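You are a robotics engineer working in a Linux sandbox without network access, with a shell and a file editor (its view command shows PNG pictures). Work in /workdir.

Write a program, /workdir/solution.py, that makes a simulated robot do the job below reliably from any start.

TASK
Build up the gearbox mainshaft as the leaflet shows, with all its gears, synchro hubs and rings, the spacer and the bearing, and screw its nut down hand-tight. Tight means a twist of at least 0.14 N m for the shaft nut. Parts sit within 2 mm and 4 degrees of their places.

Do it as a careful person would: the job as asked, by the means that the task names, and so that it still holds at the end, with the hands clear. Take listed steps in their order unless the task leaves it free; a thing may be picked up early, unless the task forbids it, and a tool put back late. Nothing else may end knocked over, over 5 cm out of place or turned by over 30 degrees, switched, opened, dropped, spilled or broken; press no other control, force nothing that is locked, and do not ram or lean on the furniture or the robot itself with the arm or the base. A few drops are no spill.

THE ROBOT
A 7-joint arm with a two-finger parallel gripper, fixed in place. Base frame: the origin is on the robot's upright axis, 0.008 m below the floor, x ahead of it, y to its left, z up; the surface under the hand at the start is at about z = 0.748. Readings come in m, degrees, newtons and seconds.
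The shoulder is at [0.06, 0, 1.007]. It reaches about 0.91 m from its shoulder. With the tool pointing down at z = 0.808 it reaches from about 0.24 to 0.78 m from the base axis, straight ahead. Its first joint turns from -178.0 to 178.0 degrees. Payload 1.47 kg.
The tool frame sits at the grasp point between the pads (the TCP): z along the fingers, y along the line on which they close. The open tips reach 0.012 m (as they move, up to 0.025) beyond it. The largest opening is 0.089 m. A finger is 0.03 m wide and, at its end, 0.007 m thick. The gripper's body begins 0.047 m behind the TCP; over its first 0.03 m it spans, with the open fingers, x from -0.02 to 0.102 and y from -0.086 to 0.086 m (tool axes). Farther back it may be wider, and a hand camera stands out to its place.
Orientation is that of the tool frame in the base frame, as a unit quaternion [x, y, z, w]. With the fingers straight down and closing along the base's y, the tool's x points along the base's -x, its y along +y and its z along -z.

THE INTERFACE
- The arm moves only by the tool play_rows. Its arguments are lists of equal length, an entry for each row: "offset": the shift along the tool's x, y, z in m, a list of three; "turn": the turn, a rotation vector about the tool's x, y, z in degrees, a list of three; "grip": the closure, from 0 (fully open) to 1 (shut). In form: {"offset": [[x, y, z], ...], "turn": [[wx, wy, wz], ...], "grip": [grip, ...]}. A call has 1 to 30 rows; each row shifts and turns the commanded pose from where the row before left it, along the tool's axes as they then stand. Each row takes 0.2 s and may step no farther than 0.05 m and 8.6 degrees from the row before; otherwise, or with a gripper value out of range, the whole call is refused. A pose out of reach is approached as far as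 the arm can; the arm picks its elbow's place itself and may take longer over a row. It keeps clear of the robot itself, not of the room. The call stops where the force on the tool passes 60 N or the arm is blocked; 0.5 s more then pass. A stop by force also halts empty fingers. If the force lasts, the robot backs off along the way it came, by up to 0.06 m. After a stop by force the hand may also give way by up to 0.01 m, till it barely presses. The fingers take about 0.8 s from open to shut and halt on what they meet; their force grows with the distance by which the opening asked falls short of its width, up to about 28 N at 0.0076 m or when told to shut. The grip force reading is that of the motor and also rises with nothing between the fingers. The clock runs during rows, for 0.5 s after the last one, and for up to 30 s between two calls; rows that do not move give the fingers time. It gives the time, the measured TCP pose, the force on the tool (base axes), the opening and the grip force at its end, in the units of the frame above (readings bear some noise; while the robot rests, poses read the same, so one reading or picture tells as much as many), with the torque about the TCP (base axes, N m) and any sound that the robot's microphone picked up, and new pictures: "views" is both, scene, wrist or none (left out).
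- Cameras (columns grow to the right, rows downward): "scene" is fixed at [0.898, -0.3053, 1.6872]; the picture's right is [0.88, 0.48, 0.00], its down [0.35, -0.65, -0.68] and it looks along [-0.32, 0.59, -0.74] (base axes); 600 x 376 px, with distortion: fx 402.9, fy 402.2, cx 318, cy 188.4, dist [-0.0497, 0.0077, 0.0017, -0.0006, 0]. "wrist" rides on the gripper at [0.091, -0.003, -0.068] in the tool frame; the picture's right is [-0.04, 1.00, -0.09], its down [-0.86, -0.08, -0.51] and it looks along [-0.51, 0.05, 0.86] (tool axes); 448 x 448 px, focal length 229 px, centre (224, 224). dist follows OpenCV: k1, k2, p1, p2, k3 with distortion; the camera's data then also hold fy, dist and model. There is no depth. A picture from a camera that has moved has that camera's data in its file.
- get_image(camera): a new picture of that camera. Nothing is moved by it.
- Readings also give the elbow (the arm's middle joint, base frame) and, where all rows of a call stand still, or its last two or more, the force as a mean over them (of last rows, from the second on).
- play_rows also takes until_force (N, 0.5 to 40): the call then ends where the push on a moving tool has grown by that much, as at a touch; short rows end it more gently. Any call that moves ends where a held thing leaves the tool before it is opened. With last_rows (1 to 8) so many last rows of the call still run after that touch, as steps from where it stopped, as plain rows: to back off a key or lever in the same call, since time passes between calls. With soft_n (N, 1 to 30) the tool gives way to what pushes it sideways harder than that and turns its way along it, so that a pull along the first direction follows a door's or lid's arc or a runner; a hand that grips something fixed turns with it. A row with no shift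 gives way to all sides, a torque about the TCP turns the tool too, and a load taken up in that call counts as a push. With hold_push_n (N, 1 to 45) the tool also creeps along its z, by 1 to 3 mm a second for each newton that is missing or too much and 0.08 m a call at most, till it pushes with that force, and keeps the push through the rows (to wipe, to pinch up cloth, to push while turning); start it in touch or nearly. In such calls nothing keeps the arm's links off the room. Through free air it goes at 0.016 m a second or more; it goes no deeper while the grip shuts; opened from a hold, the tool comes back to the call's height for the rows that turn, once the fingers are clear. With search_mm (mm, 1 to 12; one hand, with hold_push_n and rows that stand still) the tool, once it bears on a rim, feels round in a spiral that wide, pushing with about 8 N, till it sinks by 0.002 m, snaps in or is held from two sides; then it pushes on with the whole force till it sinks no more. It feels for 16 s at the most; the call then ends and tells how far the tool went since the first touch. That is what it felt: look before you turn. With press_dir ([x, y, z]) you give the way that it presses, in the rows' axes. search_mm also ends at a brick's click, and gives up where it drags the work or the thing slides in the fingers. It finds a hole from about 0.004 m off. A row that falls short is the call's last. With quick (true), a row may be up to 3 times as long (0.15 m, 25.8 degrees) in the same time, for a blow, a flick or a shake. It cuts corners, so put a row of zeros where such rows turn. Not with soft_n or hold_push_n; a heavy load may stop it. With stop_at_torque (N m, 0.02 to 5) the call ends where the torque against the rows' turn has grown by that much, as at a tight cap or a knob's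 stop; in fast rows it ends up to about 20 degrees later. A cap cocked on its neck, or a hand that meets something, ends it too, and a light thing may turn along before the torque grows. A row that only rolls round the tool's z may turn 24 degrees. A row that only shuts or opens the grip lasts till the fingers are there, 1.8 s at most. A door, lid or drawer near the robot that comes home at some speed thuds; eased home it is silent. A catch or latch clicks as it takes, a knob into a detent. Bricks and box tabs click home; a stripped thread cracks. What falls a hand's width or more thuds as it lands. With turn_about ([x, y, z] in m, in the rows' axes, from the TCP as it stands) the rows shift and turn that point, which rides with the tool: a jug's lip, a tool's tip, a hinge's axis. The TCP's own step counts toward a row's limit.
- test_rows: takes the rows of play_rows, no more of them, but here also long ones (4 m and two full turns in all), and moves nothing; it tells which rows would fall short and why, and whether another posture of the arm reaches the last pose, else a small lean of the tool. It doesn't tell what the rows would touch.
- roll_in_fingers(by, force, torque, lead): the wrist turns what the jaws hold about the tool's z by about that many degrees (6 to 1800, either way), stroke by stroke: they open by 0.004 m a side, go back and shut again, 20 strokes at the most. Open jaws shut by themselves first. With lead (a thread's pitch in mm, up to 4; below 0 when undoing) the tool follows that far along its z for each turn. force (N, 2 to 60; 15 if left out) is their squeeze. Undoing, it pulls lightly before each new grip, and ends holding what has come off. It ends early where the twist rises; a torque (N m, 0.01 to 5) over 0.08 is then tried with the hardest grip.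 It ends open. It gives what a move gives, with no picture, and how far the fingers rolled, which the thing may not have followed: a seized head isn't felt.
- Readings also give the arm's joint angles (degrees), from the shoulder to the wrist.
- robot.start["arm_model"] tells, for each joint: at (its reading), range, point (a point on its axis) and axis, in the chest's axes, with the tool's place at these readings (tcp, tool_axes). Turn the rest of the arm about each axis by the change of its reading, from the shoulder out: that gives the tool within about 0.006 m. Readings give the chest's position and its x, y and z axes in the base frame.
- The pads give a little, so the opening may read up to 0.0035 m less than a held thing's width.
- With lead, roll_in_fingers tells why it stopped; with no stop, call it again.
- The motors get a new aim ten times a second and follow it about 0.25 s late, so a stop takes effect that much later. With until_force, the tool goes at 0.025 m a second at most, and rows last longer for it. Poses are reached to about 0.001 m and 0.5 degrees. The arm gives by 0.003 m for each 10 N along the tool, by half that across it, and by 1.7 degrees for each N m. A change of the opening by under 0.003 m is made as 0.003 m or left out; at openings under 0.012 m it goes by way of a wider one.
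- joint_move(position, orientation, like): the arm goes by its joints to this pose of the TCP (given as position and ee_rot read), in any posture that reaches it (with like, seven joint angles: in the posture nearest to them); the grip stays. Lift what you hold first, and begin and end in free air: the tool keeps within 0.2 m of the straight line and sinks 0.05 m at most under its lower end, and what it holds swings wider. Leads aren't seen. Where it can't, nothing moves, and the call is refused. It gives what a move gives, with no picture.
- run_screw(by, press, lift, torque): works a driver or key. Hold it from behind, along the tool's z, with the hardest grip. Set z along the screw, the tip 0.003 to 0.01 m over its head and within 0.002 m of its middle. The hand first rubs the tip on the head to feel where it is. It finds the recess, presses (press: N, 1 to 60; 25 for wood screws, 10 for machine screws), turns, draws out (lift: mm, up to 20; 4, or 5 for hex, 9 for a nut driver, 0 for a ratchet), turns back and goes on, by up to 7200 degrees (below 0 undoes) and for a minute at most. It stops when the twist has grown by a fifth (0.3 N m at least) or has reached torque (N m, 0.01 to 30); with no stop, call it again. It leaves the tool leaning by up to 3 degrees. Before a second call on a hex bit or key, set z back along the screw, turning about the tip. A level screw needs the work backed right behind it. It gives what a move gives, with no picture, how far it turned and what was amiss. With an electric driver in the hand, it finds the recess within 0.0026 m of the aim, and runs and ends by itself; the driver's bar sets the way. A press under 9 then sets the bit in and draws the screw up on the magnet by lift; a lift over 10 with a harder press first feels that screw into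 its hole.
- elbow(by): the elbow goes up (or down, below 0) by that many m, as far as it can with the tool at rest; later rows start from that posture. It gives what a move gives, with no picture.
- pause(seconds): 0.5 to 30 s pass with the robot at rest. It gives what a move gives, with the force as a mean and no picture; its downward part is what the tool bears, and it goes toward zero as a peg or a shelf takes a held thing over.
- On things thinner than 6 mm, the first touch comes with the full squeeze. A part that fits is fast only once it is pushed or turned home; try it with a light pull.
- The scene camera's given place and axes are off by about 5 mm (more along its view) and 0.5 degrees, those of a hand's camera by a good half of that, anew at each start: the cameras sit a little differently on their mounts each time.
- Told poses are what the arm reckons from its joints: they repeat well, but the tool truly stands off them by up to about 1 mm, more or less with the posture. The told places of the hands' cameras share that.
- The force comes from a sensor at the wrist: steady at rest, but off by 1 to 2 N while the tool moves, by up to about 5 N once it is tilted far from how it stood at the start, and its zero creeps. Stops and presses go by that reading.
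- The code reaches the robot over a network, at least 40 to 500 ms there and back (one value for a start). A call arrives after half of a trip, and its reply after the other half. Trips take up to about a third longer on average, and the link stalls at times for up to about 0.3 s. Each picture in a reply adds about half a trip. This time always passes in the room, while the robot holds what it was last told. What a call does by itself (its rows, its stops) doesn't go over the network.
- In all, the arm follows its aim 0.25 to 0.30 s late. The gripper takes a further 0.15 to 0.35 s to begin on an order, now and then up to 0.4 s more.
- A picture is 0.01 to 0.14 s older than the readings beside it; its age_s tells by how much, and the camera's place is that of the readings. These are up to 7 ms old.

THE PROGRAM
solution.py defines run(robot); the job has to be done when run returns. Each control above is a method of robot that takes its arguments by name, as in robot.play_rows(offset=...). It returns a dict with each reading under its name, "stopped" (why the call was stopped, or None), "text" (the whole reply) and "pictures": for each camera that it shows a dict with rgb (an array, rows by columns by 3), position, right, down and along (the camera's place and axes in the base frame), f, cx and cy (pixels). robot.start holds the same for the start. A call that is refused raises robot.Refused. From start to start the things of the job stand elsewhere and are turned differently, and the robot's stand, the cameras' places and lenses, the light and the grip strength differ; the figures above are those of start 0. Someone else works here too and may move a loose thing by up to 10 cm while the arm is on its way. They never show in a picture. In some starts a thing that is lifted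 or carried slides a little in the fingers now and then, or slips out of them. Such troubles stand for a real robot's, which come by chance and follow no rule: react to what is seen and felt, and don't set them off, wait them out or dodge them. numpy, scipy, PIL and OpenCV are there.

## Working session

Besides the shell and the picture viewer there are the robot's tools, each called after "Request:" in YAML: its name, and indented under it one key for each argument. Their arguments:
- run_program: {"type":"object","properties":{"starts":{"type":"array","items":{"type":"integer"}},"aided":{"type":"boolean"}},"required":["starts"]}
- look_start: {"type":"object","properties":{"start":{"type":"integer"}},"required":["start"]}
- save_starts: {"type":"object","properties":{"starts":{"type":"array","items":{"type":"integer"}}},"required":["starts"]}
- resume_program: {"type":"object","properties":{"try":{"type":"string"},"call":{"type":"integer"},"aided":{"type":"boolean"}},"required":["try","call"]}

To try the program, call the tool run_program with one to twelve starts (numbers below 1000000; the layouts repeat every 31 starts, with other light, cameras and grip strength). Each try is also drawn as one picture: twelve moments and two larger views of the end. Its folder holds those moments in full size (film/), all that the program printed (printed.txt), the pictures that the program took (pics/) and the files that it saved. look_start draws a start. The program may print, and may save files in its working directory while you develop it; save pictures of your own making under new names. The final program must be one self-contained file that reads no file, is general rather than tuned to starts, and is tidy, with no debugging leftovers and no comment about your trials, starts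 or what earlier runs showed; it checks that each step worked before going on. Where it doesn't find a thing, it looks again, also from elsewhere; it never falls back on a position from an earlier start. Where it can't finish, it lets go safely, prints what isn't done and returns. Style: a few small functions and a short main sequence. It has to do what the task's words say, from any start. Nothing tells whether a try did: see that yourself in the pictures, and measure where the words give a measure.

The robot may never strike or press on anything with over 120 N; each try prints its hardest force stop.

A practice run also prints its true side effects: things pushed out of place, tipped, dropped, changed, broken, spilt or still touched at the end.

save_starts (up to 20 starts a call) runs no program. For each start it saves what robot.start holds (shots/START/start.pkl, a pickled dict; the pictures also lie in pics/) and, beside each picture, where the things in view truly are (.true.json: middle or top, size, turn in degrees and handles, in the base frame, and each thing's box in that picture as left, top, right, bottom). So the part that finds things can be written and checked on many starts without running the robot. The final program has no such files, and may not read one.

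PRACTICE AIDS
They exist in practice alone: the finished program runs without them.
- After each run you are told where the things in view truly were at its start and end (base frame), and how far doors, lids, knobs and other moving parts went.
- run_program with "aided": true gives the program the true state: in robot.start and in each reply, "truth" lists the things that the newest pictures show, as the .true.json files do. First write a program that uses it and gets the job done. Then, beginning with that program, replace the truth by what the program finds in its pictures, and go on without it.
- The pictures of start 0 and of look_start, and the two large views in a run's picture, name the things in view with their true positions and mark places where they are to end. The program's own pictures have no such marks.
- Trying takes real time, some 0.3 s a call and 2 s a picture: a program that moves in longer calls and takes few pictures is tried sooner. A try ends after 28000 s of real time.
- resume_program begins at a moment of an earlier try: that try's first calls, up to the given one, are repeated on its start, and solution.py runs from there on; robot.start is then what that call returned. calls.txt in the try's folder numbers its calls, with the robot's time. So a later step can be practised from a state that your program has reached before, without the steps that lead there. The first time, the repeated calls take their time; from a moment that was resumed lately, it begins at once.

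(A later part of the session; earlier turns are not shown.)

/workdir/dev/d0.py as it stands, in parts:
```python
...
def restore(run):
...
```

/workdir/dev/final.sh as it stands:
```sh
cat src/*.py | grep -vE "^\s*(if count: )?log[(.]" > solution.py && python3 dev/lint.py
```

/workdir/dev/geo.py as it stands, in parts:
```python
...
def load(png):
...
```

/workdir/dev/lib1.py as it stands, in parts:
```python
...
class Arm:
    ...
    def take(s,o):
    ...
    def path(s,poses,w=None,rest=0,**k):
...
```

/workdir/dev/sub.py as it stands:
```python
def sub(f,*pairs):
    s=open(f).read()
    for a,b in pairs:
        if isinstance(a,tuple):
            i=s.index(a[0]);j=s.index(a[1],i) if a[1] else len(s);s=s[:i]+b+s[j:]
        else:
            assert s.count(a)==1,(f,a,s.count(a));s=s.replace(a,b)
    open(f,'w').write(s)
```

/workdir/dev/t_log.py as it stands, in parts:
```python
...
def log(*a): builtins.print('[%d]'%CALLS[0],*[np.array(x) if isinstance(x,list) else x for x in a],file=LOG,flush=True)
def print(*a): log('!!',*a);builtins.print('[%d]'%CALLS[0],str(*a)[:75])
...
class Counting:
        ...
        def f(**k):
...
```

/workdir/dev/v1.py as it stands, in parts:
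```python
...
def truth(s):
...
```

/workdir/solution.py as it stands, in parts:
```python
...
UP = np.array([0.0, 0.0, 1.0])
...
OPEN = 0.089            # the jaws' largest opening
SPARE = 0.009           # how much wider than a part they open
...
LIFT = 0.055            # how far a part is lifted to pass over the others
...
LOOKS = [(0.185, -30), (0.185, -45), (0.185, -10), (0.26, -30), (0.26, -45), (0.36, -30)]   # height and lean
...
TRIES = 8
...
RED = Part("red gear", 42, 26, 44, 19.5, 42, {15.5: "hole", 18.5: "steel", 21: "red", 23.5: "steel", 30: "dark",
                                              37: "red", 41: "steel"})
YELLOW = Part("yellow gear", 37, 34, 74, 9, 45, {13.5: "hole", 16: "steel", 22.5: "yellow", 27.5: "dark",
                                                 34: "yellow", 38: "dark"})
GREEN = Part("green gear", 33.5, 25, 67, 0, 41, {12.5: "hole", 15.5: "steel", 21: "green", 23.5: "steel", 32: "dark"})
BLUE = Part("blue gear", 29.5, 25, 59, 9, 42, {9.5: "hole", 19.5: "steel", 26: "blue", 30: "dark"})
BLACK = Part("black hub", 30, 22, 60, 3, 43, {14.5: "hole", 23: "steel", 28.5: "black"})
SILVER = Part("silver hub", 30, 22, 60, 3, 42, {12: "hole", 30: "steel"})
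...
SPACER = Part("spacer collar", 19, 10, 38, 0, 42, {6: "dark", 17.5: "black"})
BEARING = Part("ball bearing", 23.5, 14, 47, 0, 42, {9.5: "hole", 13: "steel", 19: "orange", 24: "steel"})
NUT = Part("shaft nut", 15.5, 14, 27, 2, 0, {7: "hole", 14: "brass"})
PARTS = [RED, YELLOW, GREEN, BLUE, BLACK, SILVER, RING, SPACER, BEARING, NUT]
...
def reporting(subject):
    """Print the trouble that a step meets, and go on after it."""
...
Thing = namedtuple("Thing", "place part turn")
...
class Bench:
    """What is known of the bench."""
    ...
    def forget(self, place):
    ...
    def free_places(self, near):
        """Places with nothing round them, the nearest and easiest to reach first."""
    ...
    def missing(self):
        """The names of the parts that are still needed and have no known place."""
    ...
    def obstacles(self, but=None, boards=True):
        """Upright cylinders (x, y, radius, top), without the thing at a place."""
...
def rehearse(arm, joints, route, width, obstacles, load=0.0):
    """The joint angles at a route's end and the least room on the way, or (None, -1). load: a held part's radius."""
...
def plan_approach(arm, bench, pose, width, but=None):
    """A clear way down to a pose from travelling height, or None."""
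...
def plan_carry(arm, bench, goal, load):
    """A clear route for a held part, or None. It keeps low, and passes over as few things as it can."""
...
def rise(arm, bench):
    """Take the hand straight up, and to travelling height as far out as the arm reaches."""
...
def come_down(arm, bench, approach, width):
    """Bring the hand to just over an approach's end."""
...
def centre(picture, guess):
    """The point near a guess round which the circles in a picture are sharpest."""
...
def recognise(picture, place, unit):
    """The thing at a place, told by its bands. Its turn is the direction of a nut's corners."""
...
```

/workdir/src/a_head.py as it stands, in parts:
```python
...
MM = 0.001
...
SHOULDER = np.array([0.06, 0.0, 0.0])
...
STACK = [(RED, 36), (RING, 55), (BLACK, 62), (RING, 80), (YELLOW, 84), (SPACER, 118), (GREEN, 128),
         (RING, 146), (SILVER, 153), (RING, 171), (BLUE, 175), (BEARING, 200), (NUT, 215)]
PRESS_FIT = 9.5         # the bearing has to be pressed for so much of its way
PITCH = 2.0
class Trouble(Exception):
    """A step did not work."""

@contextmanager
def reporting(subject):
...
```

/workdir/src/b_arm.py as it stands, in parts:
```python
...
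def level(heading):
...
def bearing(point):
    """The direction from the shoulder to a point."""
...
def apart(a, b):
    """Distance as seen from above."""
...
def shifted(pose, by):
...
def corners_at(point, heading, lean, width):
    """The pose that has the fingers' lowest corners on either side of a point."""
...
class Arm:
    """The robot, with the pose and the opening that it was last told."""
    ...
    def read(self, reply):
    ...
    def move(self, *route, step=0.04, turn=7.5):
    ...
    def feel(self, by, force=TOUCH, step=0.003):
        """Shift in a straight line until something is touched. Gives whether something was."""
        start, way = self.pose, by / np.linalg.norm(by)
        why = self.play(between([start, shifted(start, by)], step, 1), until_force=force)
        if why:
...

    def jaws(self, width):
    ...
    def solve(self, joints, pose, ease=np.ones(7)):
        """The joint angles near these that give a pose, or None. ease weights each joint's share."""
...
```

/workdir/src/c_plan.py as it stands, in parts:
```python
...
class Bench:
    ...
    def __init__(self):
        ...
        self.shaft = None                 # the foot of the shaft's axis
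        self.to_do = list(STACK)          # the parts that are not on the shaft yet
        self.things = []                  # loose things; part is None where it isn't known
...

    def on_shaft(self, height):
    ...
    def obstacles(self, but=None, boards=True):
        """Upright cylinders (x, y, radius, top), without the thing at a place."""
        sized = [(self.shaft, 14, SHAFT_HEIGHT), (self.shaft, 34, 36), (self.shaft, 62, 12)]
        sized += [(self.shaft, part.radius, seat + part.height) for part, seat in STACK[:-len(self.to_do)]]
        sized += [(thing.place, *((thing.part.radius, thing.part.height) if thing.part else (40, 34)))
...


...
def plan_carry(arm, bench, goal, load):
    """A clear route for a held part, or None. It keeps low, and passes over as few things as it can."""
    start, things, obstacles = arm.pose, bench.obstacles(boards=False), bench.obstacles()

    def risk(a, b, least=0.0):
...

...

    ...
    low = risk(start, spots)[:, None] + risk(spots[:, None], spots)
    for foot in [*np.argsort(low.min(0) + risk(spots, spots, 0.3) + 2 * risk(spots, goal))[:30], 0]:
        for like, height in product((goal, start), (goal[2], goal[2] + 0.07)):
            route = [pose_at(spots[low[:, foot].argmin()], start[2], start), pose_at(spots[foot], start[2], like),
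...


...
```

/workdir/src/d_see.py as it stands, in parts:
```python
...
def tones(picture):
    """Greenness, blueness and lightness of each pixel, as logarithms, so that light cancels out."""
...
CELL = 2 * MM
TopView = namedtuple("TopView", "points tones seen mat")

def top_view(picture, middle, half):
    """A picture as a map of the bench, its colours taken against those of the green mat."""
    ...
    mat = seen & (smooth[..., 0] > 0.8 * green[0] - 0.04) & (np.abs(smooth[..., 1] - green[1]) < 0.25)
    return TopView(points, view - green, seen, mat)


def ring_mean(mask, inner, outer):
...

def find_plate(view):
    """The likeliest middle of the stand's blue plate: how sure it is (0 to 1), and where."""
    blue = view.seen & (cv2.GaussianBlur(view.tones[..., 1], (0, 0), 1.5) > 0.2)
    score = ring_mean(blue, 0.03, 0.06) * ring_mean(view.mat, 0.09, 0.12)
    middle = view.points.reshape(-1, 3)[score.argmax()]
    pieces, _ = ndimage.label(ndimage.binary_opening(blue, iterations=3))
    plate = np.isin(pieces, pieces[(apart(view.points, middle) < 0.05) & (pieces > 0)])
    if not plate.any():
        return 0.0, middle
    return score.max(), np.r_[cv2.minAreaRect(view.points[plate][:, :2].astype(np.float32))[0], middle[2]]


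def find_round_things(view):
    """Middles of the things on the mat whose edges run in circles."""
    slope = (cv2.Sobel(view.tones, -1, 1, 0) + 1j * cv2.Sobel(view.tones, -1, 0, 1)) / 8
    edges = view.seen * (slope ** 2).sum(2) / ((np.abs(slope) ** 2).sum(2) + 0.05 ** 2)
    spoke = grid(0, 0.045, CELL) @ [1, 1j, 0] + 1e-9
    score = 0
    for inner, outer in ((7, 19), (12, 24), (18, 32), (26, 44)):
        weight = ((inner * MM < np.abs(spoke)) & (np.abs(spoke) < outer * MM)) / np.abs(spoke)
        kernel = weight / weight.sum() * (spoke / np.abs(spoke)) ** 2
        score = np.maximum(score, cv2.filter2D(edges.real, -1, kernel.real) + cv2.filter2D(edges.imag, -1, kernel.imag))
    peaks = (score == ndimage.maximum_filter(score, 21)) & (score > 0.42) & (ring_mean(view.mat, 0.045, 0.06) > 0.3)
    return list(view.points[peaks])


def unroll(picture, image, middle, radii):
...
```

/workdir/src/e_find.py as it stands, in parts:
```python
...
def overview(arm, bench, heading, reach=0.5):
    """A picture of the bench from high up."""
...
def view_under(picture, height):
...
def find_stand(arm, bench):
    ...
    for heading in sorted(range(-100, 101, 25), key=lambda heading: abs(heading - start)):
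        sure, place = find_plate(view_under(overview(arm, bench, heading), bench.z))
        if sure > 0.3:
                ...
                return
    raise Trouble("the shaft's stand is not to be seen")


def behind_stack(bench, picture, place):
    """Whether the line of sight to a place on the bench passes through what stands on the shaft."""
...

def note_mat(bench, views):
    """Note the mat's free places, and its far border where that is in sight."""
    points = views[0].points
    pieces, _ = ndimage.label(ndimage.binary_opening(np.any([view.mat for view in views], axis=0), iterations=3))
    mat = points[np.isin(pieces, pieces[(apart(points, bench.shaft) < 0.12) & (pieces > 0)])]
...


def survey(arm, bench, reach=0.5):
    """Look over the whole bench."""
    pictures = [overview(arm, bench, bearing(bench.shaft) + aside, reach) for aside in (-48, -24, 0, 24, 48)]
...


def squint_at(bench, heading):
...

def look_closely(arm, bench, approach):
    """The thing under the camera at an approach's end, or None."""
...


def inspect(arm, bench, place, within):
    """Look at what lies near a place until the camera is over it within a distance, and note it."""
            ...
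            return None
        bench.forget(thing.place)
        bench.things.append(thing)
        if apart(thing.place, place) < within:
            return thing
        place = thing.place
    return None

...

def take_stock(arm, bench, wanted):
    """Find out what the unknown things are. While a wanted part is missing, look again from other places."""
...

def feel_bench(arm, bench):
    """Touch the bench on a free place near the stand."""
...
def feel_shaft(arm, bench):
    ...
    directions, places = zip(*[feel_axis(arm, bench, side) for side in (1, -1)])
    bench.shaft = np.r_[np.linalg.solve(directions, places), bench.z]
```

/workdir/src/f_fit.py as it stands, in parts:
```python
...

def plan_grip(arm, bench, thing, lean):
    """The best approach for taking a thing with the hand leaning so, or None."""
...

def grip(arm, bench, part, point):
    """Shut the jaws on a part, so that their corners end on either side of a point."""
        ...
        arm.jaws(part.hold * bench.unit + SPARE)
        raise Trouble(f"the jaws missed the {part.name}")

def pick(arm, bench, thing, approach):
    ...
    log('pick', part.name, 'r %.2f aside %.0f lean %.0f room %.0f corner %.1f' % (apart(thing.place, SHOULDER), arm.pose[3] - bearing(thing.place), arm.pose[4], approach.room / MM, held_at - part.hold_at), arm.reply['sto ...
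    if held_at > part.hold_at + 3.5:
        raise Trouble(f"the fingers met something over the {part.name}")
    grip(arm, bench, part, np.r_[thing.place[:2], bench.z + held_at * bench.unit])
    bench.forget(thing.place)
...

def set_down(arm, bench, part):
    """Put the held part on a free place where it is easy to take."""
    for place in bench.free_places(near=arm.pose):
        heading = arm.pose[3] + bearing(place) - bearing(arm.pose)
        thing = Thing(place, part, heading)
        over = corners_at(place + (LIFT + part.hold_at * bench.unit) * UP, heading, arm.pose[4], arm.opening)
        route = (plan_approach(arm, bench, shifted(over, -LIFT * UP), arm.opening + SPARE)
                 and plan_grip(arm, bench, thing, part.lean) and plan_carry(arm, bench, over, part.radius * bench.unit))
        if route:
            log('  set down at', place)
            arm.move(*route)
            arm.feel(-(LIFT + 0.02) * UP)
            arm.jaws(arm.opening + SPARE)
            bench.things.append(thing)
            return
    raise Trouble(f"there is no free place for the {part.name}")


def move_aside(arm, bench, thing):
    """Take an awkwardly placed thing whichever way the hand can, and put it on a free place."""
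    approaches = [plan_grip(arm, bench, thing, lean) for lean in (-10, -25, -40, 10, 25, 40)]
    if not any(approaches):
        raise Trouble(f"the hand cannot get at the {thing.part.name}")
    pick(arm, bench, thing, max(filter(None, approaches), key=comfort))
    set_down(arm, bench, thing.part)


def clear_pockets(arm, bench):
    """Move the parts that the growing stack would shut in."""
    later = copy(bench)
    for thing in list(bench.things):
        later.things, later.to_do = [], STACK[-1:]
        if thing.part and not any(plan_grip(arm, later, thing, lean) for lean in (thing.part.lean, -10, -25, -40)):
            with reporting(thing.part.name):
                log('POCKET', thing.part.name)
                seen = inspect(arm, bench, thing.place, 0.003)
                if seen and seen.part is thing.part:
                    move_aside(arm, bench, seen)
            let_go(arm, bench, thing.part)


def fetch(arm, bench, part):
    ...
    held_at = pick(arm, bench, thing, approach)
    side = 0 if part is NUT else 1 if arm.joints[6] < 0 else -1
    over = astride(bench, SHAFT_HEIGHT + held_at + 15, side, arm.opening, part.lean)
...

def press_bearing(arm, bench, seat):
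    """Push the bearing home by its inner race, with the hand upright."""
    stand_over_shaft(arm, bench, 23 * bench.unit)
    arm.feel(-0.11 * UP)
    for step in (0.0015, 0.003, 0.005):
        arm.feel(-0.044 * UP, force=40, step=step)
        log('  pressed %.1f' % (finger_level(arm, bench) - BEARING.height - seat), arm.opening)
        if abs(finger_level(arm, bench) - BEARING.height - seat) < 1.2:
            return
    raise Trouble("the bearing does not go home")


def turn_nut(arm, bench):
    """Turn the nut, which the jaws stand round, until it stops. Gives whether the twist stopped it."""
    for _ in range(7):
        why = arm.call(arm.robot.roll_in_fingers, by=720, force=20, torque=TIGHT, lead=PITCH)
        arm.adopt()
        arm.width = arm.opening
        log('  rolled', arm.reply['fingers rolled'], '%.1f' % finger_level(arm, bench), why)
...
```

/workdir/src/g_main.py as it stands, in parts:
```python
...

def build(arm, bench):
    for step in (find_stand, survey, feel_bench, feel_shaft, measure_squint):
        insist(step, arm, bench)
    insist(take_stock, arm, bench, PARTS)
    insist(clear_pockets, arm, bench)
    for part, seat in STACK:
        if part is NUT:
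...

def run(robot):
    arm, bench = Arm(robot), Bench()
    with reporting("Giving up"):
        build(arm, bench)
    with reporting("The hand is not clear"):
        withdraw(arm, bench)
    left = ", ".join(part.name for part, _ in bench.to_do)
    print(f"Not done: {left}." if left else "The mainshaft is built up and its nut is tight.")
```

```bash
cd /workdir && cp -r src src_v1 && cat > /tmp/e.py <<'EOF'
import sys;sys.path.insert(0,'dev')
from sub import sub
sub('src/a_head.py',
 ('PRESS_FIT = 9.5 ','PRESS_FIT = 10.5'),
 ('''@contextmanager''','''class Lost(Exception):
    """A part is nowhere to be seen."""


@contextmanager'''))
sub('src/c_plan.py',
 ('''        self.to_do = list(STACK) ''','''        self.plate = None                 # the corners of the stand's plate
        self.to_do = list(STACK) '''),
 ('''(self.shaft, 34, 36), (self.shaft, 62, 12)]
''','''(self.shaft, 34, 36), (self.shaft, 55, 8)]
        sized += [(place, 0, 8) for place in np.linspace(self.plate, np.roll(self.plate, 1, 0), 12).reshape(-1, 2)]
'''),
 ('''    for foot in [*np.argsort(low.min(0) + risk(spots, spots, 0.3) + 2 * risk(spots, goal))[:30], 0]:
''','''    high = risk(spots, spots, 0.3) + 2 * risk(spots, goal) + abs(apart(spots, SHOULDER) - apart(goal, SHOULDER)) / 3
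    for foot in [*np.argsort(low.min(0) + high)[:30], 0]:
'''),
 ('''    """A clear route for a held part, or None. It keeps low, and passes over as few things as it can."""
''','''    """A clear route for a held part, or None: over as few things as can be, rising away from the bench's edges."""
'''))
sub('src/d_see.py',
 (('def find_plate(','def find_round_things('),'''def find_plate(view):
    """The likeliest place of the stand's blue plate: how sure it is (0 to 1), and its corners."""
    score = ring_mean(view.blue, 0.03, 0.06) * ring_mean(view.mat, 0.09, 0.12)
    middle = view.points.reshape(-1, 3)[score.argmax()]
    pieces, _ = ndimage.label(ndimage.binary_opening(view.blue, iterations=3))
    plate = view.points[np.isin(pieces, pieces[(apart(view.points, middle) < 0.05) & (pieces > 0)])]
    return (score.max(), cv2.boxPoints(cv2.minAreaRect(plate[:, :2].astype(np.float32)))) if len(plate) else (0, None)


def find_lumps(views, plate, known):
    """The middle, length, width and crosswise direction of whatever is not mat, plate or a known round thing."""
    points, plain = views[0].points, ~np.any([view.seen for view in views], axis=0)
    on_plate = cv2.fillConvexPoly(np.zeros(plain.shape), np.int32((plate - points[0, 0, :2]) / CELL), 1)
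    for view in views:
        light = view.tones[..., 2]
        plain |= view.mat & (light > ndimage.grey_closing(ndimage.median_filter(light, 5), 55) - 0.6)
        plain |= ndimage.binary_dilation(view.blue & ndimage.binary_dilation(on_plate, iterations=3), iterations=2)
    for place, radius in known:
        plain |= apart(points, place) < radius
    pieces, _ = ndimage.label(ndimage.binary_opening(ndimage.binary_closing(~plain, iterations=2)))
    for cells in ndimage.value_indices(pieces, ignore_value=0).values():
        middle, (a, b), turn = cv2.minAreaRect(points[cells][:, :2].astype(np.float32))
        yield Lump(np.r_[middle, points[0, 0, 2]], max(a, b), min(a, b), turn + 90 * (a > b))


'''),
 ('''TopView = namedtuple("TopView", "points tones seen mat")''','''TopView = namedtuple("TopView", "points tones seen mat blue")
Lump = namedtuple("Lump", "place length width turn")'''),
 ('''    return TopView(points, view - green, seen, mat)''','''    return TopView(points, view - green, seen, mat, seen & (smooth[..., 1] - green[1] > 0.2))'''))
sub('src/e_find.py',
 (('        sure, place = find_plate(','    raise Trouble("the shaft\'s stand'),'''        sure, corners = find_plate(view_under(overview(arm, bench, heading), bench.z))
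        if sure > 0.3:
            place = corners.mean(0)
            picture = overview(arm, bench, bearing(place), np.clip(apart(place, SHOULDER) - 0.06, 0.35, 0.58))
            sure, corners = find_plate(view_under(picture, bench.z))
            if sure > 0.35:
                bench.plate, bench.shaft = corners, np.r_[corners.mean(0), bench.z]
                return
'''),
 ('''    bench.shaft = np.r_[np.linalg.solve(directions, places), bench.z]
''','''    bench.shaft = np.r_[np.linalg.solve(directions, places), bench.z]
    bench.plate = bench.plate - bench.plate.mean(0) + bench.shaft[:2]
'''))
EOF
python3 /tmp/e.py; python3 -c "import scipy;print(scipy.__version__)"
cat > /tmp/a.py <<'EOF'
exec(open('dev/d0.py').read())
from geo import load
import os,time
num=lambda f:int(os.path.basename(f).split('_')[0])
def pics(run): return sorted(glob.glob(f'runs/{run}/pics/*_wrist.png'),key=num)
out=[]
for run in ['023_start17','023_start19','025_start146','025_start150']:
    arm,b=restore(run);P=[load(f) for f in pics(run)[1:12]];P=[p for p in P if p['position'][2]>b.z+.45]
    c=find_plate(view_under(P[-6],b.z))[1];print((c.mean(0)-b.shaft[:2])/MM);c=c-c.mean(0)+b.shaft[:2];P=P[-5:]
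    vs=[top_view(p,b.on_shaft(0),.75) for p in P];t0=time.time();L=[l for l in find_lumps(vs,c,[(b.shaft,.048)]) if .018<l.length<.13];print(time.time()-t0)
    T=truth(int(run.split('start')[1])%31);o=[]
    for l in L:
        t=min(T,key=lambda t:apart(t['centre'],l.place));ok=apart(t['centre'],l.place)<.03
        o.append('%s %.0f/%.0f(%.0f)'%(t['name'][:3],l.length/MM,l.width/MM,t['size'][0]/MM) if ok else '?? %.0f/%.0f r%.2f'%(l.length/MM,l.width/MM,apart(l.place,SHOULDER)))
    print(run,sorted(o))
EOF
python3 /tmp/a.py
```

```text
1.16.1
[3.2406 1.4218]
0.6791887283325195
023_start17 ['?? 65/57 r0.84', 'bal 65/52(49)', 'blu 62/57(62)', 'gre 70/70(71)', 'red 91/89(88)', 'sha 34/32(28)', 'sil 65/62(63)', 'spa 40/38(40)', 'syn 58/56(58)', 'syn 59/57(58)', 'syn 60/55(58)', 'syn 60/56(58)', 'yel 98/82(78)']
[1.9869 1.9986]
0.6139366626739502
023_start19 ['bal 46/44(45)', 'bla 58/56(58)', 'blu 67/47(57)', 'gre 65/62(64)', 'red 88/78(81)', 'sha 24/24(26)', 'sil 62/54(58)', 'spa 34/32(36)', 'syn 27/11(53)', 'syn 47/26(53)', 'syn 50/26(53)', 'syn 52/52(53)', 'syn 56/54(53)', 'yel 98/66(71)']
[ 1.8448 -2.6106]
0.5966734886169434
025_start146 ['bal 48/44(46)', 'bla 58/54(58)', 'blu 80/45(57)', 'gre 21/8(65)', 'gre 26/22(65)', 'gre 32/12(65)', 'red 85/81(82)', 'sha 26/20(26)', 'sil 75/48(58)', 'spa 32/30(37)', 'syn 37/14(53)', 'syn 48/46(53)', 'syn 52/42(53)', 'syn 58/48(53)', 'yel 71/66(72)']
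[ 3.5569 -1.2558]
0.6813671588897705
025_start150 ['bal 51/42(47)', 'blu 59/52(59)', 'gre 64/61(67)', 'red 94/84(84)', 'sha 28/25(27)', 'sil 74/58(60)', 'spa 36/30(38)', 'syn 54/49(55)', 'syn 57/49(55)', 'syn 59/54(55)']
```

```bash
cd /workdir && cat > /tmp/e.py <<'EOF'
import sys;sys.path.insert(0,'dev')
from sub import sub
sub('src/e_find.py',
 ('''    """Look over the whole bench."""''','''    """Look over the whole bench. Gives the views."""'''),
 ('''    note_mat(bench, views)

''','''    note_mat(bench, views)
    return views

'''),
 (('def look_closely(','def inspect('),'''def close_view(arm, bench, approach):
    """The picture at an approach's end, and its top view."""
    come_down(arm, bench, approach, OPEN)
    arm.move(approach.route[2])
    picture = arm.picture()
    picture = dict(picture, position=picture["position"] - squint_at(bench, arm.pose[3]))
    return picture, top_view(picture, np.r_[picture["position"][:2], bench.z + 0.016], 0.15)


def look_closely(arm, bench, approach):
    """The thing under the camera at an approach's end, or None."""
    picture, view = close_view(arm, bench, approach)
    place = min(find_round_things(view), key=lambda place: apart(place, picture["position"]), default=None)
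    if place is None or apart(place, picture["position"]) > 0.045 or behind_stack(bench, picture, place):
        return None
    return recognise(picture, centre(picture, place), bench.unit)


'''),
 ('''        bench.forget(thing.place)
        bench.things.append(thing)
''','''        bench.forget(thing.place)
        if thing.part and thing.part.name not in bench.missing():
            thing = thing._replace(part=None)
        bench.things.append(thing)
'''),
 (('def take_stock(','def feel_bench('),'''def take_stock(arm, bench, wanted=PARTS):
    """Find out what the unknown things are. While a wanted part is missing, look again from other places."""
    for reach in (None, 0.56, 0.42):
        if not any(part.name in bench.missing() for part in wanted):
            return
        if reach:
            survey(arm, bench, reach)
        for place in sorted((thing.place for thing in bench.things if not thing.part), key=bearing):
            with reporting("a close look"):
                inspect(arm, bench, place, 0.012)


def lumps_like(bench, views, part, within):
    """The lumps in some views whose length is that of a part, within a factor."""
    known = [(bench.shaft, RED)] + [thing[:2] for thing in bench.things if thing.part]
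    lumps = find_lumps(views, bench.plate, [(place, (other.radius + 7) * bench.unit) for place, other in known])
    return [lump for lump in lumps if 1 / within < lump.length / (2.1 * part.radius * bench.unit) < within]


def find_stray(arm, bench, part):
    """Look for a part that has landed upside down, aslant or on its rim. Gives it as it lies, or None."""
    places = [lump.place for lump in lumps_like(bench, survey(arm, bench), part, 2.2)]
    for place in places + [thing.place for thing in bench.things if not thing.part]:
        for _ in range(2):
            approach = plan_look(arm, bench, place, looks=LOOKS[3:])
            lumps = lumps_like(bench, close_view(arm, bench, approach)[1:], part, 1.25) if approach else []
            lump = next((lump for lump in lumps if apart(lump.place, place) < 0.04), None)
            log('  stray?', place, lump)
            if lump is None:
                break
            place = lump.place
        else:
            height = 2 * part.radius if lump.width < 0.7 * lump.length else part.height
            lying = part._replace(height=height, hold=2 * part.radius, hold_at=max(height / 2 - 15, 3), lean=40)
            return Thing(place, lying, lump.turn)
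    return None


def locate(arm, bench, part):
    """Where exactly a part lies now, the right way up; or None."""
    for _ in range(3):
        take_stock(arm, bench, [part])
        places = [thing.place for thing in bench.things if thing.part is part]
        if not places:
            break
        thing = inspect(arm, bench, places[-1], 0.003)
        if thing and thing.part is part:
            return thing
    return None


'''))
sub('src/f_fit.py',
 (('def plan_grip(','def grip('),'''def on_rim(part):
    return part.height > part.radius


def plan_grip(arm, bench, thing, leans, raised=0):
    """The best approach for taking a thing with the hand leaning in one of these ways, or None."""
    part, outward, approaches = thing.part, bearing(thing.place), []
    width, point = part.hold * bench.unit + SPARE, np.r_[thing.place[:2], bench.on_shaft(part.hold_at + raised)[2]]
    for lean in leans:
        step = 180 if on_rim(part) else 60 if part is NUT and lean == 0 else 15
        asides = (thing.turn - outward) % step + np.arange(-180, 180, step)
        approaches += [plan_approach(arm, bench, corners_at(point, outward + aside, lean, width), width, but=point)
                       for aside in asides[np.abs(asides) < 170]]
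    return max(filter(None, approaches), key=comfort, default=None)


'''),
 ('''    if held_at > part.hold_at + 3.5:
        raise Trouble(f"the fingers met something over the {part.name}")
''',''),
 (('def set_down(','    side = 0 if part is NUT'),'''def set_down(arm, bench, part):
    """Put the held part on a free place where it is easy to take."""
    for place in bench.free_places(near=arm.pose):
        heading = arm.pose[3] + bearing(place) - bearing(arm.pose)
        low = corners_at(place + part.hold_at * bench.unit * UP, heading, arm.pose[4], arm.opening)
        route = (plan_approach(arm, bench, low, arm.opening + SPARE)
                 and plan_grip(arm, bench, Thing(place, part, heading), [part.lean])
                 and plan_carry(arm, bench, shifted(low, LIFT * UP), part.radius * bench.unit))
        if route:
            log('  set down at', place)
            arm.move(*route)
            arm.feel(-(LIFT + 0.02) * UP)
            arm.jaws(arm.opening + SPARE)
            bench.things.append(Thing(place, None, 0))
            return
    raise Trouble("there is no free place for it")


def turn_over(arm, bench, part):
    """Tip the held part from its rim onto a face, or from one face past its rim, and let it sink onto the mat."""
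    lean = arm.pose[4] - (90 if on_rim(part) else 115)
    for place, aside in product(bench.free_places(near=arm.pose), (90, 75, 60, 105)):
        heading = bearing(place) - aside * np.sign(arm.joints[6])
        low = np.r_[place + 0.03 * UP, heading, lean]
        tipped, back = shifted(low, 0.08 * UP), -0.07 * level(heading)
        over = np.r_[tipped[:4], arm.pose[4]]
        joints, tipping = arm.solve(arm.joints, over), [over, tipped, low, shifted(low, back)]
        route = (joints is not None and rehearse(arm, joints, tipping, OPEN, bench.obstacles())[1] > 0.003
                 and plan_carry(arm, bench, over, part.radius * bench.unit))
        if route:
            log('  turn over at', place, aside)
            arm.move(*route, tipped)
            arm.feel(-0.1 * UP)
            arm.jaws(OPEN)
            arm.move(shifted(arm.pose, back + 0.005 * UP), step=0.005)
            bench.things.append(Thing(place + back / 3, None, 0))
            return
    raise Trouble("there is no room for turning it over")


def move_aside(arm, bench, thing):
    """Take an awkwardly placed thing whichever way the hand can, and put it on a free place."""
    for raised in (0, 10, 20, 30):
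        approach = plan_grip(arm, bench, thing, (-10, -25, -40, 10, 25, 40), raised)
        if approach:
            pick(arm, bench, thing, approach)
            return set_down(arm, bench, thing.part)
    raise Trouble("the hand cannot get at it")


def clear_pockets(arm, bench):
    """Move the parts that the growing stack would shut in."""
    later = copy(bench)
    later.things, later.to_do = [], STACK[-1:]
    for thing in list(bench.things):
        if thing.part and not any(plan_grip(arm, later, thing, [lean]) for lean in (thing.part.lean, -10, -25, -40)):
            with reporting(thing.part.name):
                log('POCKET', thing.part.name)
                seen = inspect(arm, bench, thing.place, 0.003)
                if seen and seen.part is thing.part:
                    move_aside(arm, bench, seen)
            let_go(arm, bench, thing.part)


def right_stray(arm, bench, stray):
    """Turn a stray part over; or, if the hand can't take it so where it lies, move it aside."""
    approach = plan_grip(arm, bench, stray, [stray.part.lean])
    if approach:
        pick(arm, bench, stray, approach)
        turn_over(arm, bench, stray.part)
    else:
        move_aside(arm, bench, stray)


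def make_ready(arm, bench, part):
    """See to it that a part lies flat where the leaning hand can take it. Gives it, and the approach."""
    misses = 0
    for _ in range(TRIES):
        if thing := locate(arm, bench, part):
            if approach := plan_grip(arm, bench, thing, [part.lean]):
                return thing, approach
            move_aside(arm, bench, thing)
        elif stray := find_stray(arm, bench, part):
            right_stray(arm, bench, stray)
        elif (misses := misses + 1) < 3:
            bench.things = []
        else:
            break
    raise Lost(f"the {part.name} is not to be found lying where the hand can take it")


def fetch(arm, bench, part):
    """Bring a part over the shaft's tip. Gives how far over its underside it is held."""
    thing, approach = make_ready(arm, bench, part)
    held_at = pick(arm, bench, thing, approach)
    if held_at > part.hold_at + 3.5:
        raise Trouble("the fingers did not get down beside it")
'''),
 ('''        raise Trouble(f"the jaws missed the {part.name}")''','''        raise Trouble("the jaws missed it")'''),
 (('def press_bearing(','def turn_nut('),'''def press_bearing(arm, bench, seat):
    """Push the bearing home by its inner race with the hand upright; harder if it doesn't go."""
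    stand_over_shaft(arm, bench, 24 * bench.unit)
    arm.feel(-0.11 * UP)
    start = shifted(arm.pose, 0.003 * UP)
    for force in (40, None, None):
        arm.feel(-0.044 * UP, force, step=0.0015)
        height = finger_level(arm, bench) - BEARING.height
        log('  pressed %.1f' % (height - seat), arm.opening, arm.reply['contact_force'])
        arm.move(start)
        arm.feel(-0.03 * UP)
        log('  felt %.1f' % (finger_level(arm, bench) - BEARING.height - seat), arm.opening)
        if abs(finger_level(arm, bench) - BEARING.height - seat) < 1.2:
            return
    raise Trouble("the bearing does not go home")


'''))
sub('src/b_arm.py',
 ('''        """Shift in a straight line until something is touched. Gives whether something was."""''',
  '''        """Shift in a straight line until it takes a force (None: the robot's own limit). Gives whether it did."""'''),
 ('step, 1), until_force=force)','step, 1), **{"until_force": force} if force else {})'))
sub('src/g_main.py',
 ('''    for step in (find_stand, survey, feel_bench, feel_shaft, measure_squint):
        insist(step, arm, bench)
    insist(take_stock, arm, bench, PARTS)
    insist(clear_pockets, arm, bench)
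''','''    for step in (find_stand, survey, feel_bench, feel_shaft, measure_squint, *[take_stock, clear_pockets] * 2):
        insist(step, arm, bench)
'''),
 ('''    with reporting("Giving up"):
        build(arm, bench)
''','''    try:
        build(arm, bench)
    except (Trouble, Lost) as trouble:
        print(f"Giving up: {trouble}")
'''))
open('dev/t_stray.py','w').write('''def run(robot):
    np.set_printoptions(precision=3,suppress=True,linewidth=200)
    arm,bench=Arm(Counting(robot)),Bench()
    rng=np.random.default_rng(int(abs(robot.start['position'][0])*1e5))
    for step in (find_stand, survey, feel_bench, feel_shaft, measure_squint, take_stock): step(arm,bench)
    def state(part,near):
        overview(arm,bench,bearing(near),.45)
        for t in arm.reply['truth']:
            if t['name'][:3]==part.name[:3] and apart(t['centre'],near)<.15: log('   IS r %.0f z %.0f tilt %s'%(apart(t['centre'],bench.shaft)/MM,(t['foot_top_z'][0]-bench.z)/MM,t['tilt']),t['centre'])
    G=[RED,YELLOW,GREEN,BLUE];g=rng.permutation(4);O=[BLACK,SILVER,SPACER,BEARING,NUT];o=rng.permutation(5)
    for how,part in [('flip',G[g[0]]),('flip',G[g[1]]),('rim',G[g[2]]),('plate',G[g[3]]),('plate',O[o[0]]),('rim',O[o[1]])]:
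        try:
            log('CASE',how,part.name,'%.2f'%(bench.unit/MM))
            t=locate(arm,bench,part);lying=part._replace(hold=2*part.radius,hold_at=3,lean=40)
            if how=='rim': lying=lying._replace(height=part.radius+1)
            if how=='plate': lying=part
            a=plan_grip(arm,bench,t._replace(part=lying._replace(height=part.height)),[40 if how!='plate' else -20])
            pick(arm,bench,t._replace(part=lying),a)
            if how=='plate':
                for k in range(60):
                    p=bench.on_shaft(part.hold_at+12)+rng.uniform(38+part.radius,55+part.radius)*bench.unit*level(rng.uniform(0,360))
                    low=corners_at(p,arm.pose[3]+bearing(p)-bearing(arm.pose),-20,arm.opening);a=plan_approach(arm,bench,low,arm.opening+SPARE)
                    if a: break
                rise(arm,bench);arm.move(*a.route[:2]);arm.feel(-.08*UP);arm.jaws(arm.opening+SPARE)
            else: turn_over(arm,bench,lying);bench.things.pop()
            state(part,arm.position.copy());log('  RESCUE')
            for k in range(3):
                with reporting('rescue'):
                    let_go(arm,bench,part);t,a=make_ready(arm,bench,part);h=pick(arm,bench,t,a);set_down(arm,bench,part)
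                    if h<part.hold_at+3.5: break
            state(part,arm.position.copy());take_stock(arm,bench,[part])
        except (Trouble,Lost,AttributeError) as e:
            log('FAILED',e);let_go(arm,bench,part);survey(arm,bench);take_stock(arm,bench,[part])
    B=bench;pickle.dump(B.__dict__|{"start":robot.start,"to_do":len(B.to_do),"things":[(t.place,t.part and t.part.name,t.turn) for t in B.things]},open('bench.pkl','wb'))
''')
EOF
python3 /tmp/e.py; sh dev/final.sh;  cat src/*.py dev/t_log.py dev/t_stray.py > solution.py && python3 dev/lint.py
```

```text
unused: set() lines 1117 long []
unused: {'time'} lines 1191 long [1168, 1178, 1179, 1191]
```

Request:
run_program:
  starts: [4,5,8,9,11,22]
  aided: true

```text
start 4: the program crashed; ended at 480 s after 204 calls; force stops 0; side effects: the hand isn't clear of gb fourth; picture: runs/026_start4/film.png
truly, at the start (base frame, m): red ringed gear middle [0.708, 0.06, 0.755], turned 162.0 degrees; synchro ring middle [0.611, 0.394, 0.748], turned 31.0 degrees; black synchro hub middle [0.381, 0.642, 0.754], turned -111.0 degrees; synchro ring middle [0.563, 0.285, 0.748], turned 41.0 degrees; yellow ringed gear middle [0.334, 0.443, 0.759], turned 28.0 degrees; spacer collar middle [0.834, 0.157, 0.748], turned 98.0 degrees; green ringed gear middle [0.7, 0.235, 0.755], turned 144.0 degrees; synchro ring middle [0.709, 0.43, 0.748], turned -125.0 degrees; silver synchro hub middle [0.202, 0.537, 0.754], turned -35.0 degrees; synchro ring middle [0.206, 0.662, 0.748], turned 82.0 degrees; blue ringed gear middle [0.426, 0.297, 0.755], turned -172.0 degrees; ball bearing middle [0.515, 0.2, 0.75], turned 30.0 degrees; shaft nut middle [0.248, 0.757, 0.75], turned 133.0 degrees
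truly, at the end (base frame, m): red ringed gear middle [0.708, 0.06, 0.755], turned 162.0 degrees; synchro ring middle [0.611, 0.394, 0.748], turned 31.0 degrees; black synchro hub middle [0.381, 0.642, 0.754], turned -111.0 degrees; synchro ring middle [0.563, 0.285, 0.748], turned 41.0 degrees; yellow ringed gear middle [0.334, 0.443, 0.759], turned 28.0 degrees; spacer collar middle [0.834, 0.157, 0.748], turned 98.0 degrees; green ringed gear middle [0.706, 0.206, 0.755], turned 133.0 degrees; synchro ring middle [0.709, 0.43, 0.748], turned -125.0 degrees; silver synchro hub middle [0.202, 0.537, 0.754], turned -35.0 degrees; synchro ring middle [0.206, 0.662, 0.748], turned 82.0 degrees; blue ringed gear middle [0.092, 0.653, 0.755], turned 19.0 degrees; ball bearing middle [0.515, 0.2, 0.75], turned 30.0 degrees; shaft nut middle [0.248, 0.757, 0.75], turned 133.0 degrees
Traceback (most recent call last):
  File "solution.py", line 1182, in run
    else: turn_over(arm,bench,lying);bench.things.pop()
          ~~~~~~~~~^^^^^^^^^^^^^^^^^
  File "solution.py", line 893, in turn_over
    arm.move(shifted(arm.pose, back + 0.005 * UP), step=0.005)
    ~~~~~~~~^^^^^^^^^^^^^^^^^^^^^^^^^^^^^^^^^^^^^^^^^^^^^^^^^^
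  File "solution.py", line 187, in move
    raise Trouble(why)
<run_path>.Trouble: stopped in row 11: the arm was blocked (arm near the robot's body); the commanded pose is now the measured one

During handling of the above exception, another exception occurred:

Traceback (most recent call last):
  File "solution.py", line 1190, in run
    log('FAILED',e);let_go(arm,bench,part);survey(arm,bench);take_stock(arm,bench,[part])
                                           ~~~~~~^^^^^^^^^^^
  File "solution.py", line 615, in survey
    pictures = [overview(arm, bench, bearing(bench.shaft) + aside, reach) for aside in (-48, -24, 0, 24, 48)]
                ~~~~~~~~^^^^^^^^^^^^^^^^^^^^^^^^^^^^^^^^^^^^^^^^^^^^^^^^^
  File "solution.py", line 549, in overview
    travel(arm, bench, np.r_[place, heading, -20], [heading, 0, 0, 80, 0, 60, 0])
    ~~~~~~^^^^^^^^^^^^^^^^^^^^^^^^^^^^^^^^^^^^^^^^^^^^^^^^^^^^^^^^^^^^^^^^^^^^^^^
  File "solution.py", line 397, in travel
    rise(arm, bench)
    ~~~~^^^^^^^^^^^^
  File "solution.py", line 392, in rise
    arm.move(shifted(start, min(LIFT, high[2] - start[2]) * UP), high)
    ~~~~~~~~^^^^^^^^^^^^^^^^^^^^^^^^^^^^^^^^^^^^^^^^^^^^^^^^^^^^^^^^^^
  File "solution.py", line 187, in move
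    raise Trouble(why)
<run_path>.Trouble: stopped in row 2: the arm was blocked (arm near the robot's body); the commanded pose is now the measured one

start 5: the program ran to its end; ended at 1854 s after 928 calls; force stops 0; side effects: none; picture: runs/026_start5/film.png
truly, at the start (base frame, m): red ringed gear middle [0.467, 0.516, 0.763], turned -4.0 degrees; synchro ring middle [0.591, 0.075, 0.755], turned -102.0 degrees; black synchro hub middle [0.468, 0.17, 0.761], turned 164.0 degrees; synchro ring middle [0.544, 0.419, 0.755], turned -153.0 degrees; yellow ringed gear middle [0.634, 0.181, 0.767], turned -170.0 degrees; spacer collar middle [0.461, 0.347, 0.755], turned -57.0 degrees; green ringed gear middle [0.329, 0.319, 0.762], turned -48.0 degrees; synchro ring middle [0.09, 0.693, 0.755], turned 12.0 degrees; silver synchro hub middle [0.076, 0.56, 0.761], turned 97.0 degrees; synchro ring middle [0.415, 0.239, 0.755], turned -82.0 degrees; blue ringed gear middle [0.533, 0.294, 0.762], turned -122.0 degrees; ball bearing middle [-0.062, 0.64, 0.757], turned 142.0 degrees; shaft nut middle [0.162, 0.484, 0.757], turned 63.0 degrees
truly, at the end (base frame, m): red ringed gear middle [0.498, 0.509, 0.763], turned -4.0 degrees; synchro ring middle [0.759, -0.042, 0.755], turned -167.0 degrees; black synchro hub middle [0.468, 0.17, 0.761], turned 164.0 degrees; synchro ring middle [0.544, 0.419, 0.755], turned -153.0 degrees; yellow ringed gear middle [0.59, 0.089, 0.767], turned 87.0 degrees; spacer collar middle [0.461, 0.347, 0.755], turned -57.0 degrees; green ringed gear middle [0.337, 0.309, 0.762], turned -9.0 degrees; synchro ring middle [0.09, 0.693, 0.755], turned 12.0 degrees; silver synchro hub middle [0.058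, 0.508, 0.761], turned 100.0 degrees; synchro ring middle [0.415, 0.239, 0.755], turned -82.0 degrees; blue ringed gear middle [0.541, 0.266, 0.762], turned -125.0 degrees; ball bearing middle [-0.062, 0.64, 0.757], turned 142.0 degrees; shaft nut middle [0.162, 0.484, 0.757], turned 63.0 degrees
[465] rescue: there is no room for turning it over
[555] rescue: there is no room for turning it over
[647] rescue: there is no room for turning it over

start 8: the program crashed; ended at 1868 s after 985 calls; force stops 0; side effects: none; picture: runs/026_start8/film.png
truly, at the start (base frame, m): red ringed gear middle [0.768, 0.051, 0.761], turned -166.0 degrees; synchro ring middle [0.302, 0.345, 0.754], turned 20.0 degrees; black synchro hub middle [0.57, 0.158, 0.759], turned -83.0 degrees; synchro ring middle [0.626, 0.245, 0.754], turned -166.0 degrees; yellow ringed gear middle [0.412, 0.202, 0.765], turned -142.0 degrees; spacer collar middle [0.305, 0.443, 0.754], turned 95.0 degrees; green ringed gear middle [0.675, -0.064, 0.761], turned -139.0 degrees; synchro ring middle [0.739, 0.204, 0.754], turned -142.0 degrees; silver synchro hub middle [0.584, 0.319, 0.759], turned 8.0 degrees; synchro ring middle [0.705, 0.131, 0.754], turned 151.0 degrees; blue ringed gear middle [0.166, 0.591, 0.761], turned -74.0 degrees; ball bearing middle [0.391, 0.383, 0.756], turned -143.0 degrees; shaft nut middle [0.33, 0.561, 0.756], turned 25.0 degrees
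truly, at the end (base frame, m): red ringed gear middle [0.575, 0.03, 0.761], turned -125.0 degrees; synchro ring middle [0.302, 0.345, 0.754], turned 20.0 degrees; black synchro hub middle [0.57, 0.158, 0.759], turned -83.0 degrees; synchro ring middle [0.626, 0.245, 0.754], turned -166.0 degrees; yellow ringed gear middle [0.454, 0.468, 0.765], turned -118.0 degrees; spacer collar middle [0.305, 0.443, 0.754], turned 95.0 degrees; green ringed gear middle [0.652, -0.043, 0.761], turned 105.0 degrees; synchro ring middle [0.739, 0.204, 0.754], turned -142.0 degrees; silver synchro hub middle [0.581, 0.317, 0.759], turned 10.0 degrees; synchro ring middle [0.705, 0.131, 0.754], turned 151.0 degrees; blue ringed gear middle [0.214, 0.511, 0.761], turned -103.0 degrees; ball bearing middle [0.376, 0.274, 0.756], turned 174.0 degrees; shaft nut middle [0.33, 0.561, 0.756], turned 25.0 degrees
[334] rescue: the jaws missed it
[405] rescue: the jaws missed it
[618] rescue: the jaws missed it
Traceback (most recent call last):
  File "solution.py", line 1181, in run
    rise(arm,bench);arm.move(*a.route[:2]);arm.feel(-.08*UP);arm.jaws(arm.opening+SPARE)
                              ^^^^^^^
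AttributeError: 'NoneType' object has no attribute 'route'

During handling of the above exception, another exception occurred:

Traceback (most recent call last):
  File "solution.py", line 1190, in run
    log('FAILED',e);let_go(arm,bench,part);survey(arm,bench);take_stock(arm,bench,[part])
                    ~~~~~~^^^^^^^^^^^^^^^^
  File "solution.py", line 992, in let_go
    set_down(arm, bench, part)
    ~~~~~~~~^^^^^^^^^^^^^^^^^^
  File "solution.py", line 869, in set_down
    arm.move(*route)
    ~~~~~~~~^^^^^^^^
  File "solution.py", line 187, in move
    raise Trouble(why)
<run_path>.Trouble: stopped in row 9: the held thing left the tool; the commanded pose is now the measured one

start 9: the program ran to its end; ended at 1407 s after 710 calls; force stops 0; side effects: none; picture: runs/026_start9/film.png
truly, at the start (base frame, m): red ringed gear middle [0.642, 0.446, 0.753], turned -63.0 degrees; synchro ring middle [0.394, 0.298, 0.745], turned -126.0 degrees; black synchro hub middle [0.317, 0.678, 0.751], turned 104.0 degrees; synchro ring middle [0.591, 0.354, 0.745], turned 57.0 degrees; yellow ringed gear middle [0.713, 0.192, 0.757], turned 154.0 degrees; spacer collar middle [0.162, 0.63, 0.745], turned 76.0 degrees; green ringed gear middle [0.36, 0.398, 0.753], turned -59.0 degrees; synchro ring middle [0.558, 0.264, 0.745], turned -3.0 degrees; silver synchro hub middle [0.803, 0.298, 0.751], turned 159.0 degrees; synchro ring middle [0.474, 0.311, 0.745], turned -163.0 degrees; blue ringed gear middle [0.516, 0.523, 0.753], turned -61.0 degrees; ball bearing middle [0.668, 0.312, 0.747], turned -127.0 degrees; shaft nut middle [0.168, 0.566, 0.747], turned -87.0 degrees
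truly, at the end (base frame, m): red ringed gear middle [0.632, 0.186, 0.753], turned -83.0 degrees; synchro ring middle [0.394, 0.298, 0.745], turned -126.0 degrees; black synchro hub middle [0.317, 0.678, 0.751], turned 104.0 degrees; synchro ring middle [0.591, 0.354, 0.745], turned 57.0 degrees; yellow ringed gear middle [0.232, 0.465, 0.757], turned -66.0 degrees; green ringed gear middle [0.032, 0.626, 0.753], turned -168.0 degrees; synchro ring middle [0.558, 0.264, 0.745], turned -3.0 degrees; silver synchro hub middle [0.712, 0.105, 0.751], turned 153.0 degrees; synchro ring middle [0.474, 0.311, 0.745], turned -163.0 degrees; blue ringed gear middle [0.312, 0.545, 0.753], turned -49.0 degrees; ball bearing middle [0.668, 0.312, 0.747], turned -128.0 degrees; shaft nut middle [0.195, 0.577, 0.747], turned -66.0 degrees; leaflet middle [0.425, 0.862, 0.879], turned -27.0 degrees

start 11: the program ran to its end; ended at 1148 s after 562 calls; force stops 0; side effects: none; picture: runs/026_start11/film.png
truly, at the start (base frame, m): red ringed gear middle [0.671, 0.273, 0.756], turned -120.0 degrees; synchro ring middle [0.35, 0.41, 0.748], turned -158.0 degrees; black synchro hub middle [0.126, 0.531, 0.754], turned 2.0 degrees; synchro ring middle [0.007, 0.536, 0.748], turned -143.0 degrees; yellow ringed gear middle [0.854, 0.099, 0.761], turned 57.0 degrees; spacer collar middle [0.196, 0.508, 0.748], turned 128.0 degrees; green ringed gear middle [0.332, 0.493, 0.756], turned 46.0 degrees; synchro ring middle [0.491, 0.254, 0.748], turned 35.0 degrees; silver synchro hub middle [0.429, 0.303, 0.754], turned 103.0 degrees; synchro ring middle [0.551, 0.336, 0.748], turned -64.0 degrees; blue ringed gear middle [0.196, 0.661, 0.756], turned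 -165.0 degrees; ball bearing middle [0.685, 0.123, 0.75], turned 103.0 degrees; shaft nut middle [0.617, 0.368, 0.75], turned 29.0 degrees
truly, at the end (base frame, m): red ringed gear middle [0.6, 0.186, 0.756], turned -126.0 degrees; synchro ring middle [0.35, 0.41, 0.748], turned -158.0 degrees; black synchro hub middle [0.126, 0.531, 0.754], turned 2.0 degrees; synchro ring middle [0.007, 0.536, 0.748], turned -143.0 degrees; yellow ringed gear middle [0.856, 0.101, 0.761], turned 57.0 degrees; spacer collar middle [0.196, 0.508, 0.748], turned 128.0 degrees; green ringed gear middle [0.322, 0.508, 0.756], turned 48.0 degrees; synchro ring middle [0.491, 0.254, 0.748], turned 35.0 degrees; silver synchro hub middle [0.721, 0.091, 0.774], turned 9.0 degrees; synchro ring middle [0.551, 0.336, 0.748], turned -64.0 degrees; blue ringed gear middle [0.208, 0.669, 0.756], turned -165.0 degrees; ball bearing middle [0.321, 0.628, 0.75], turned 160.0 degrees; shaft nut middle [0.617, 0.368, 0.75], turned 29.0 degrees
[417] rescue: the jaws missed it
[474] rescue: the jaws missed it
[533] rescue: the jaws missed it

start 22: the program ran to its end; ended at 1732 s after 800 calls; force stops 0; side effects: none; picture: runs/026_start22/film.png
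truly, at the start (base frame, m): red ringed gear middle [0.373, 0.508, 0.743], turned -91.0 degrees; synchro ring middle [0.327, 0.275, 0.735], turned 134.0 degrees; black synchro hub middle [0.737, 0.147, 0.741], turned 43.0 degrees; synchro ring middle [0.232, 0.375, 0.735], turned -142.0 degrees; yellow ringed gear middle [0.253, 0.491, 0.747], turned 90.0 degrees; spacer collar middle [0.637, 0.037, 0.735], turned 69.0 degrees; green ringed gear middle [0.368, 0.365, 0.742], turned -96.0 degrees; synchro ring middle [0.411, 0.193, 0.735], turned -169.0 degrees; silver synchro hub middle [0.565, 0.199, 0.741], turned 157.0 degrees; synchro ring middle [0.775, -0.028, 0.735], turned -17.0 degrees; blue ringed gear middle [0.877, 0.07, 0.742], turned -78.0 degrees; ball bearing middle [0.248, 0.584, 0.737], turned 141.0 degrees; shaft nut middle [0.503, 0.128, 0.737], turned 65.0 degrees
truly, at the end (base frame, m): red ringed gear middle [0.349, 0.414, 0.743], turned -109.0 degrees; synchro ring middle [0.327, 0.275, 0.735], turned 134.0 degrees; black synchro hub middle [0.737, 0.147, 0.741], turned 43.0 degrees; synchro ring middle [0.232, 0.375, 0.735], turned -142.0 degrees; yellow ringed gear middle [0.19, 0.495, 0.747], turned 97.0 degrees; spacer collar middle [0.59, 0.054, 0.735], turned 67.0 degrees; green ringed gear middle [0.67, -0.066, 0.742], turned 128.0 degrees; silver synchro hub middle [0.63, 0.174, 0.741], turned 122.0 degrees; synchro ring middle [0.775, -0.028, 0.735], turned -17.0 degrees; blue ringed gear middle [0.831, 0.093, 0.742], turned -76.0 degrees; ball bearing middle [0.248, 0.584, 0.737], turned 141.0 degrees; shaft nut middle [0.503, 0.128, 0.737], turned 65.0 degrees; mainshaft chart middle [0.905, 0.38, 0.871], turned -34.0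 degrees
```

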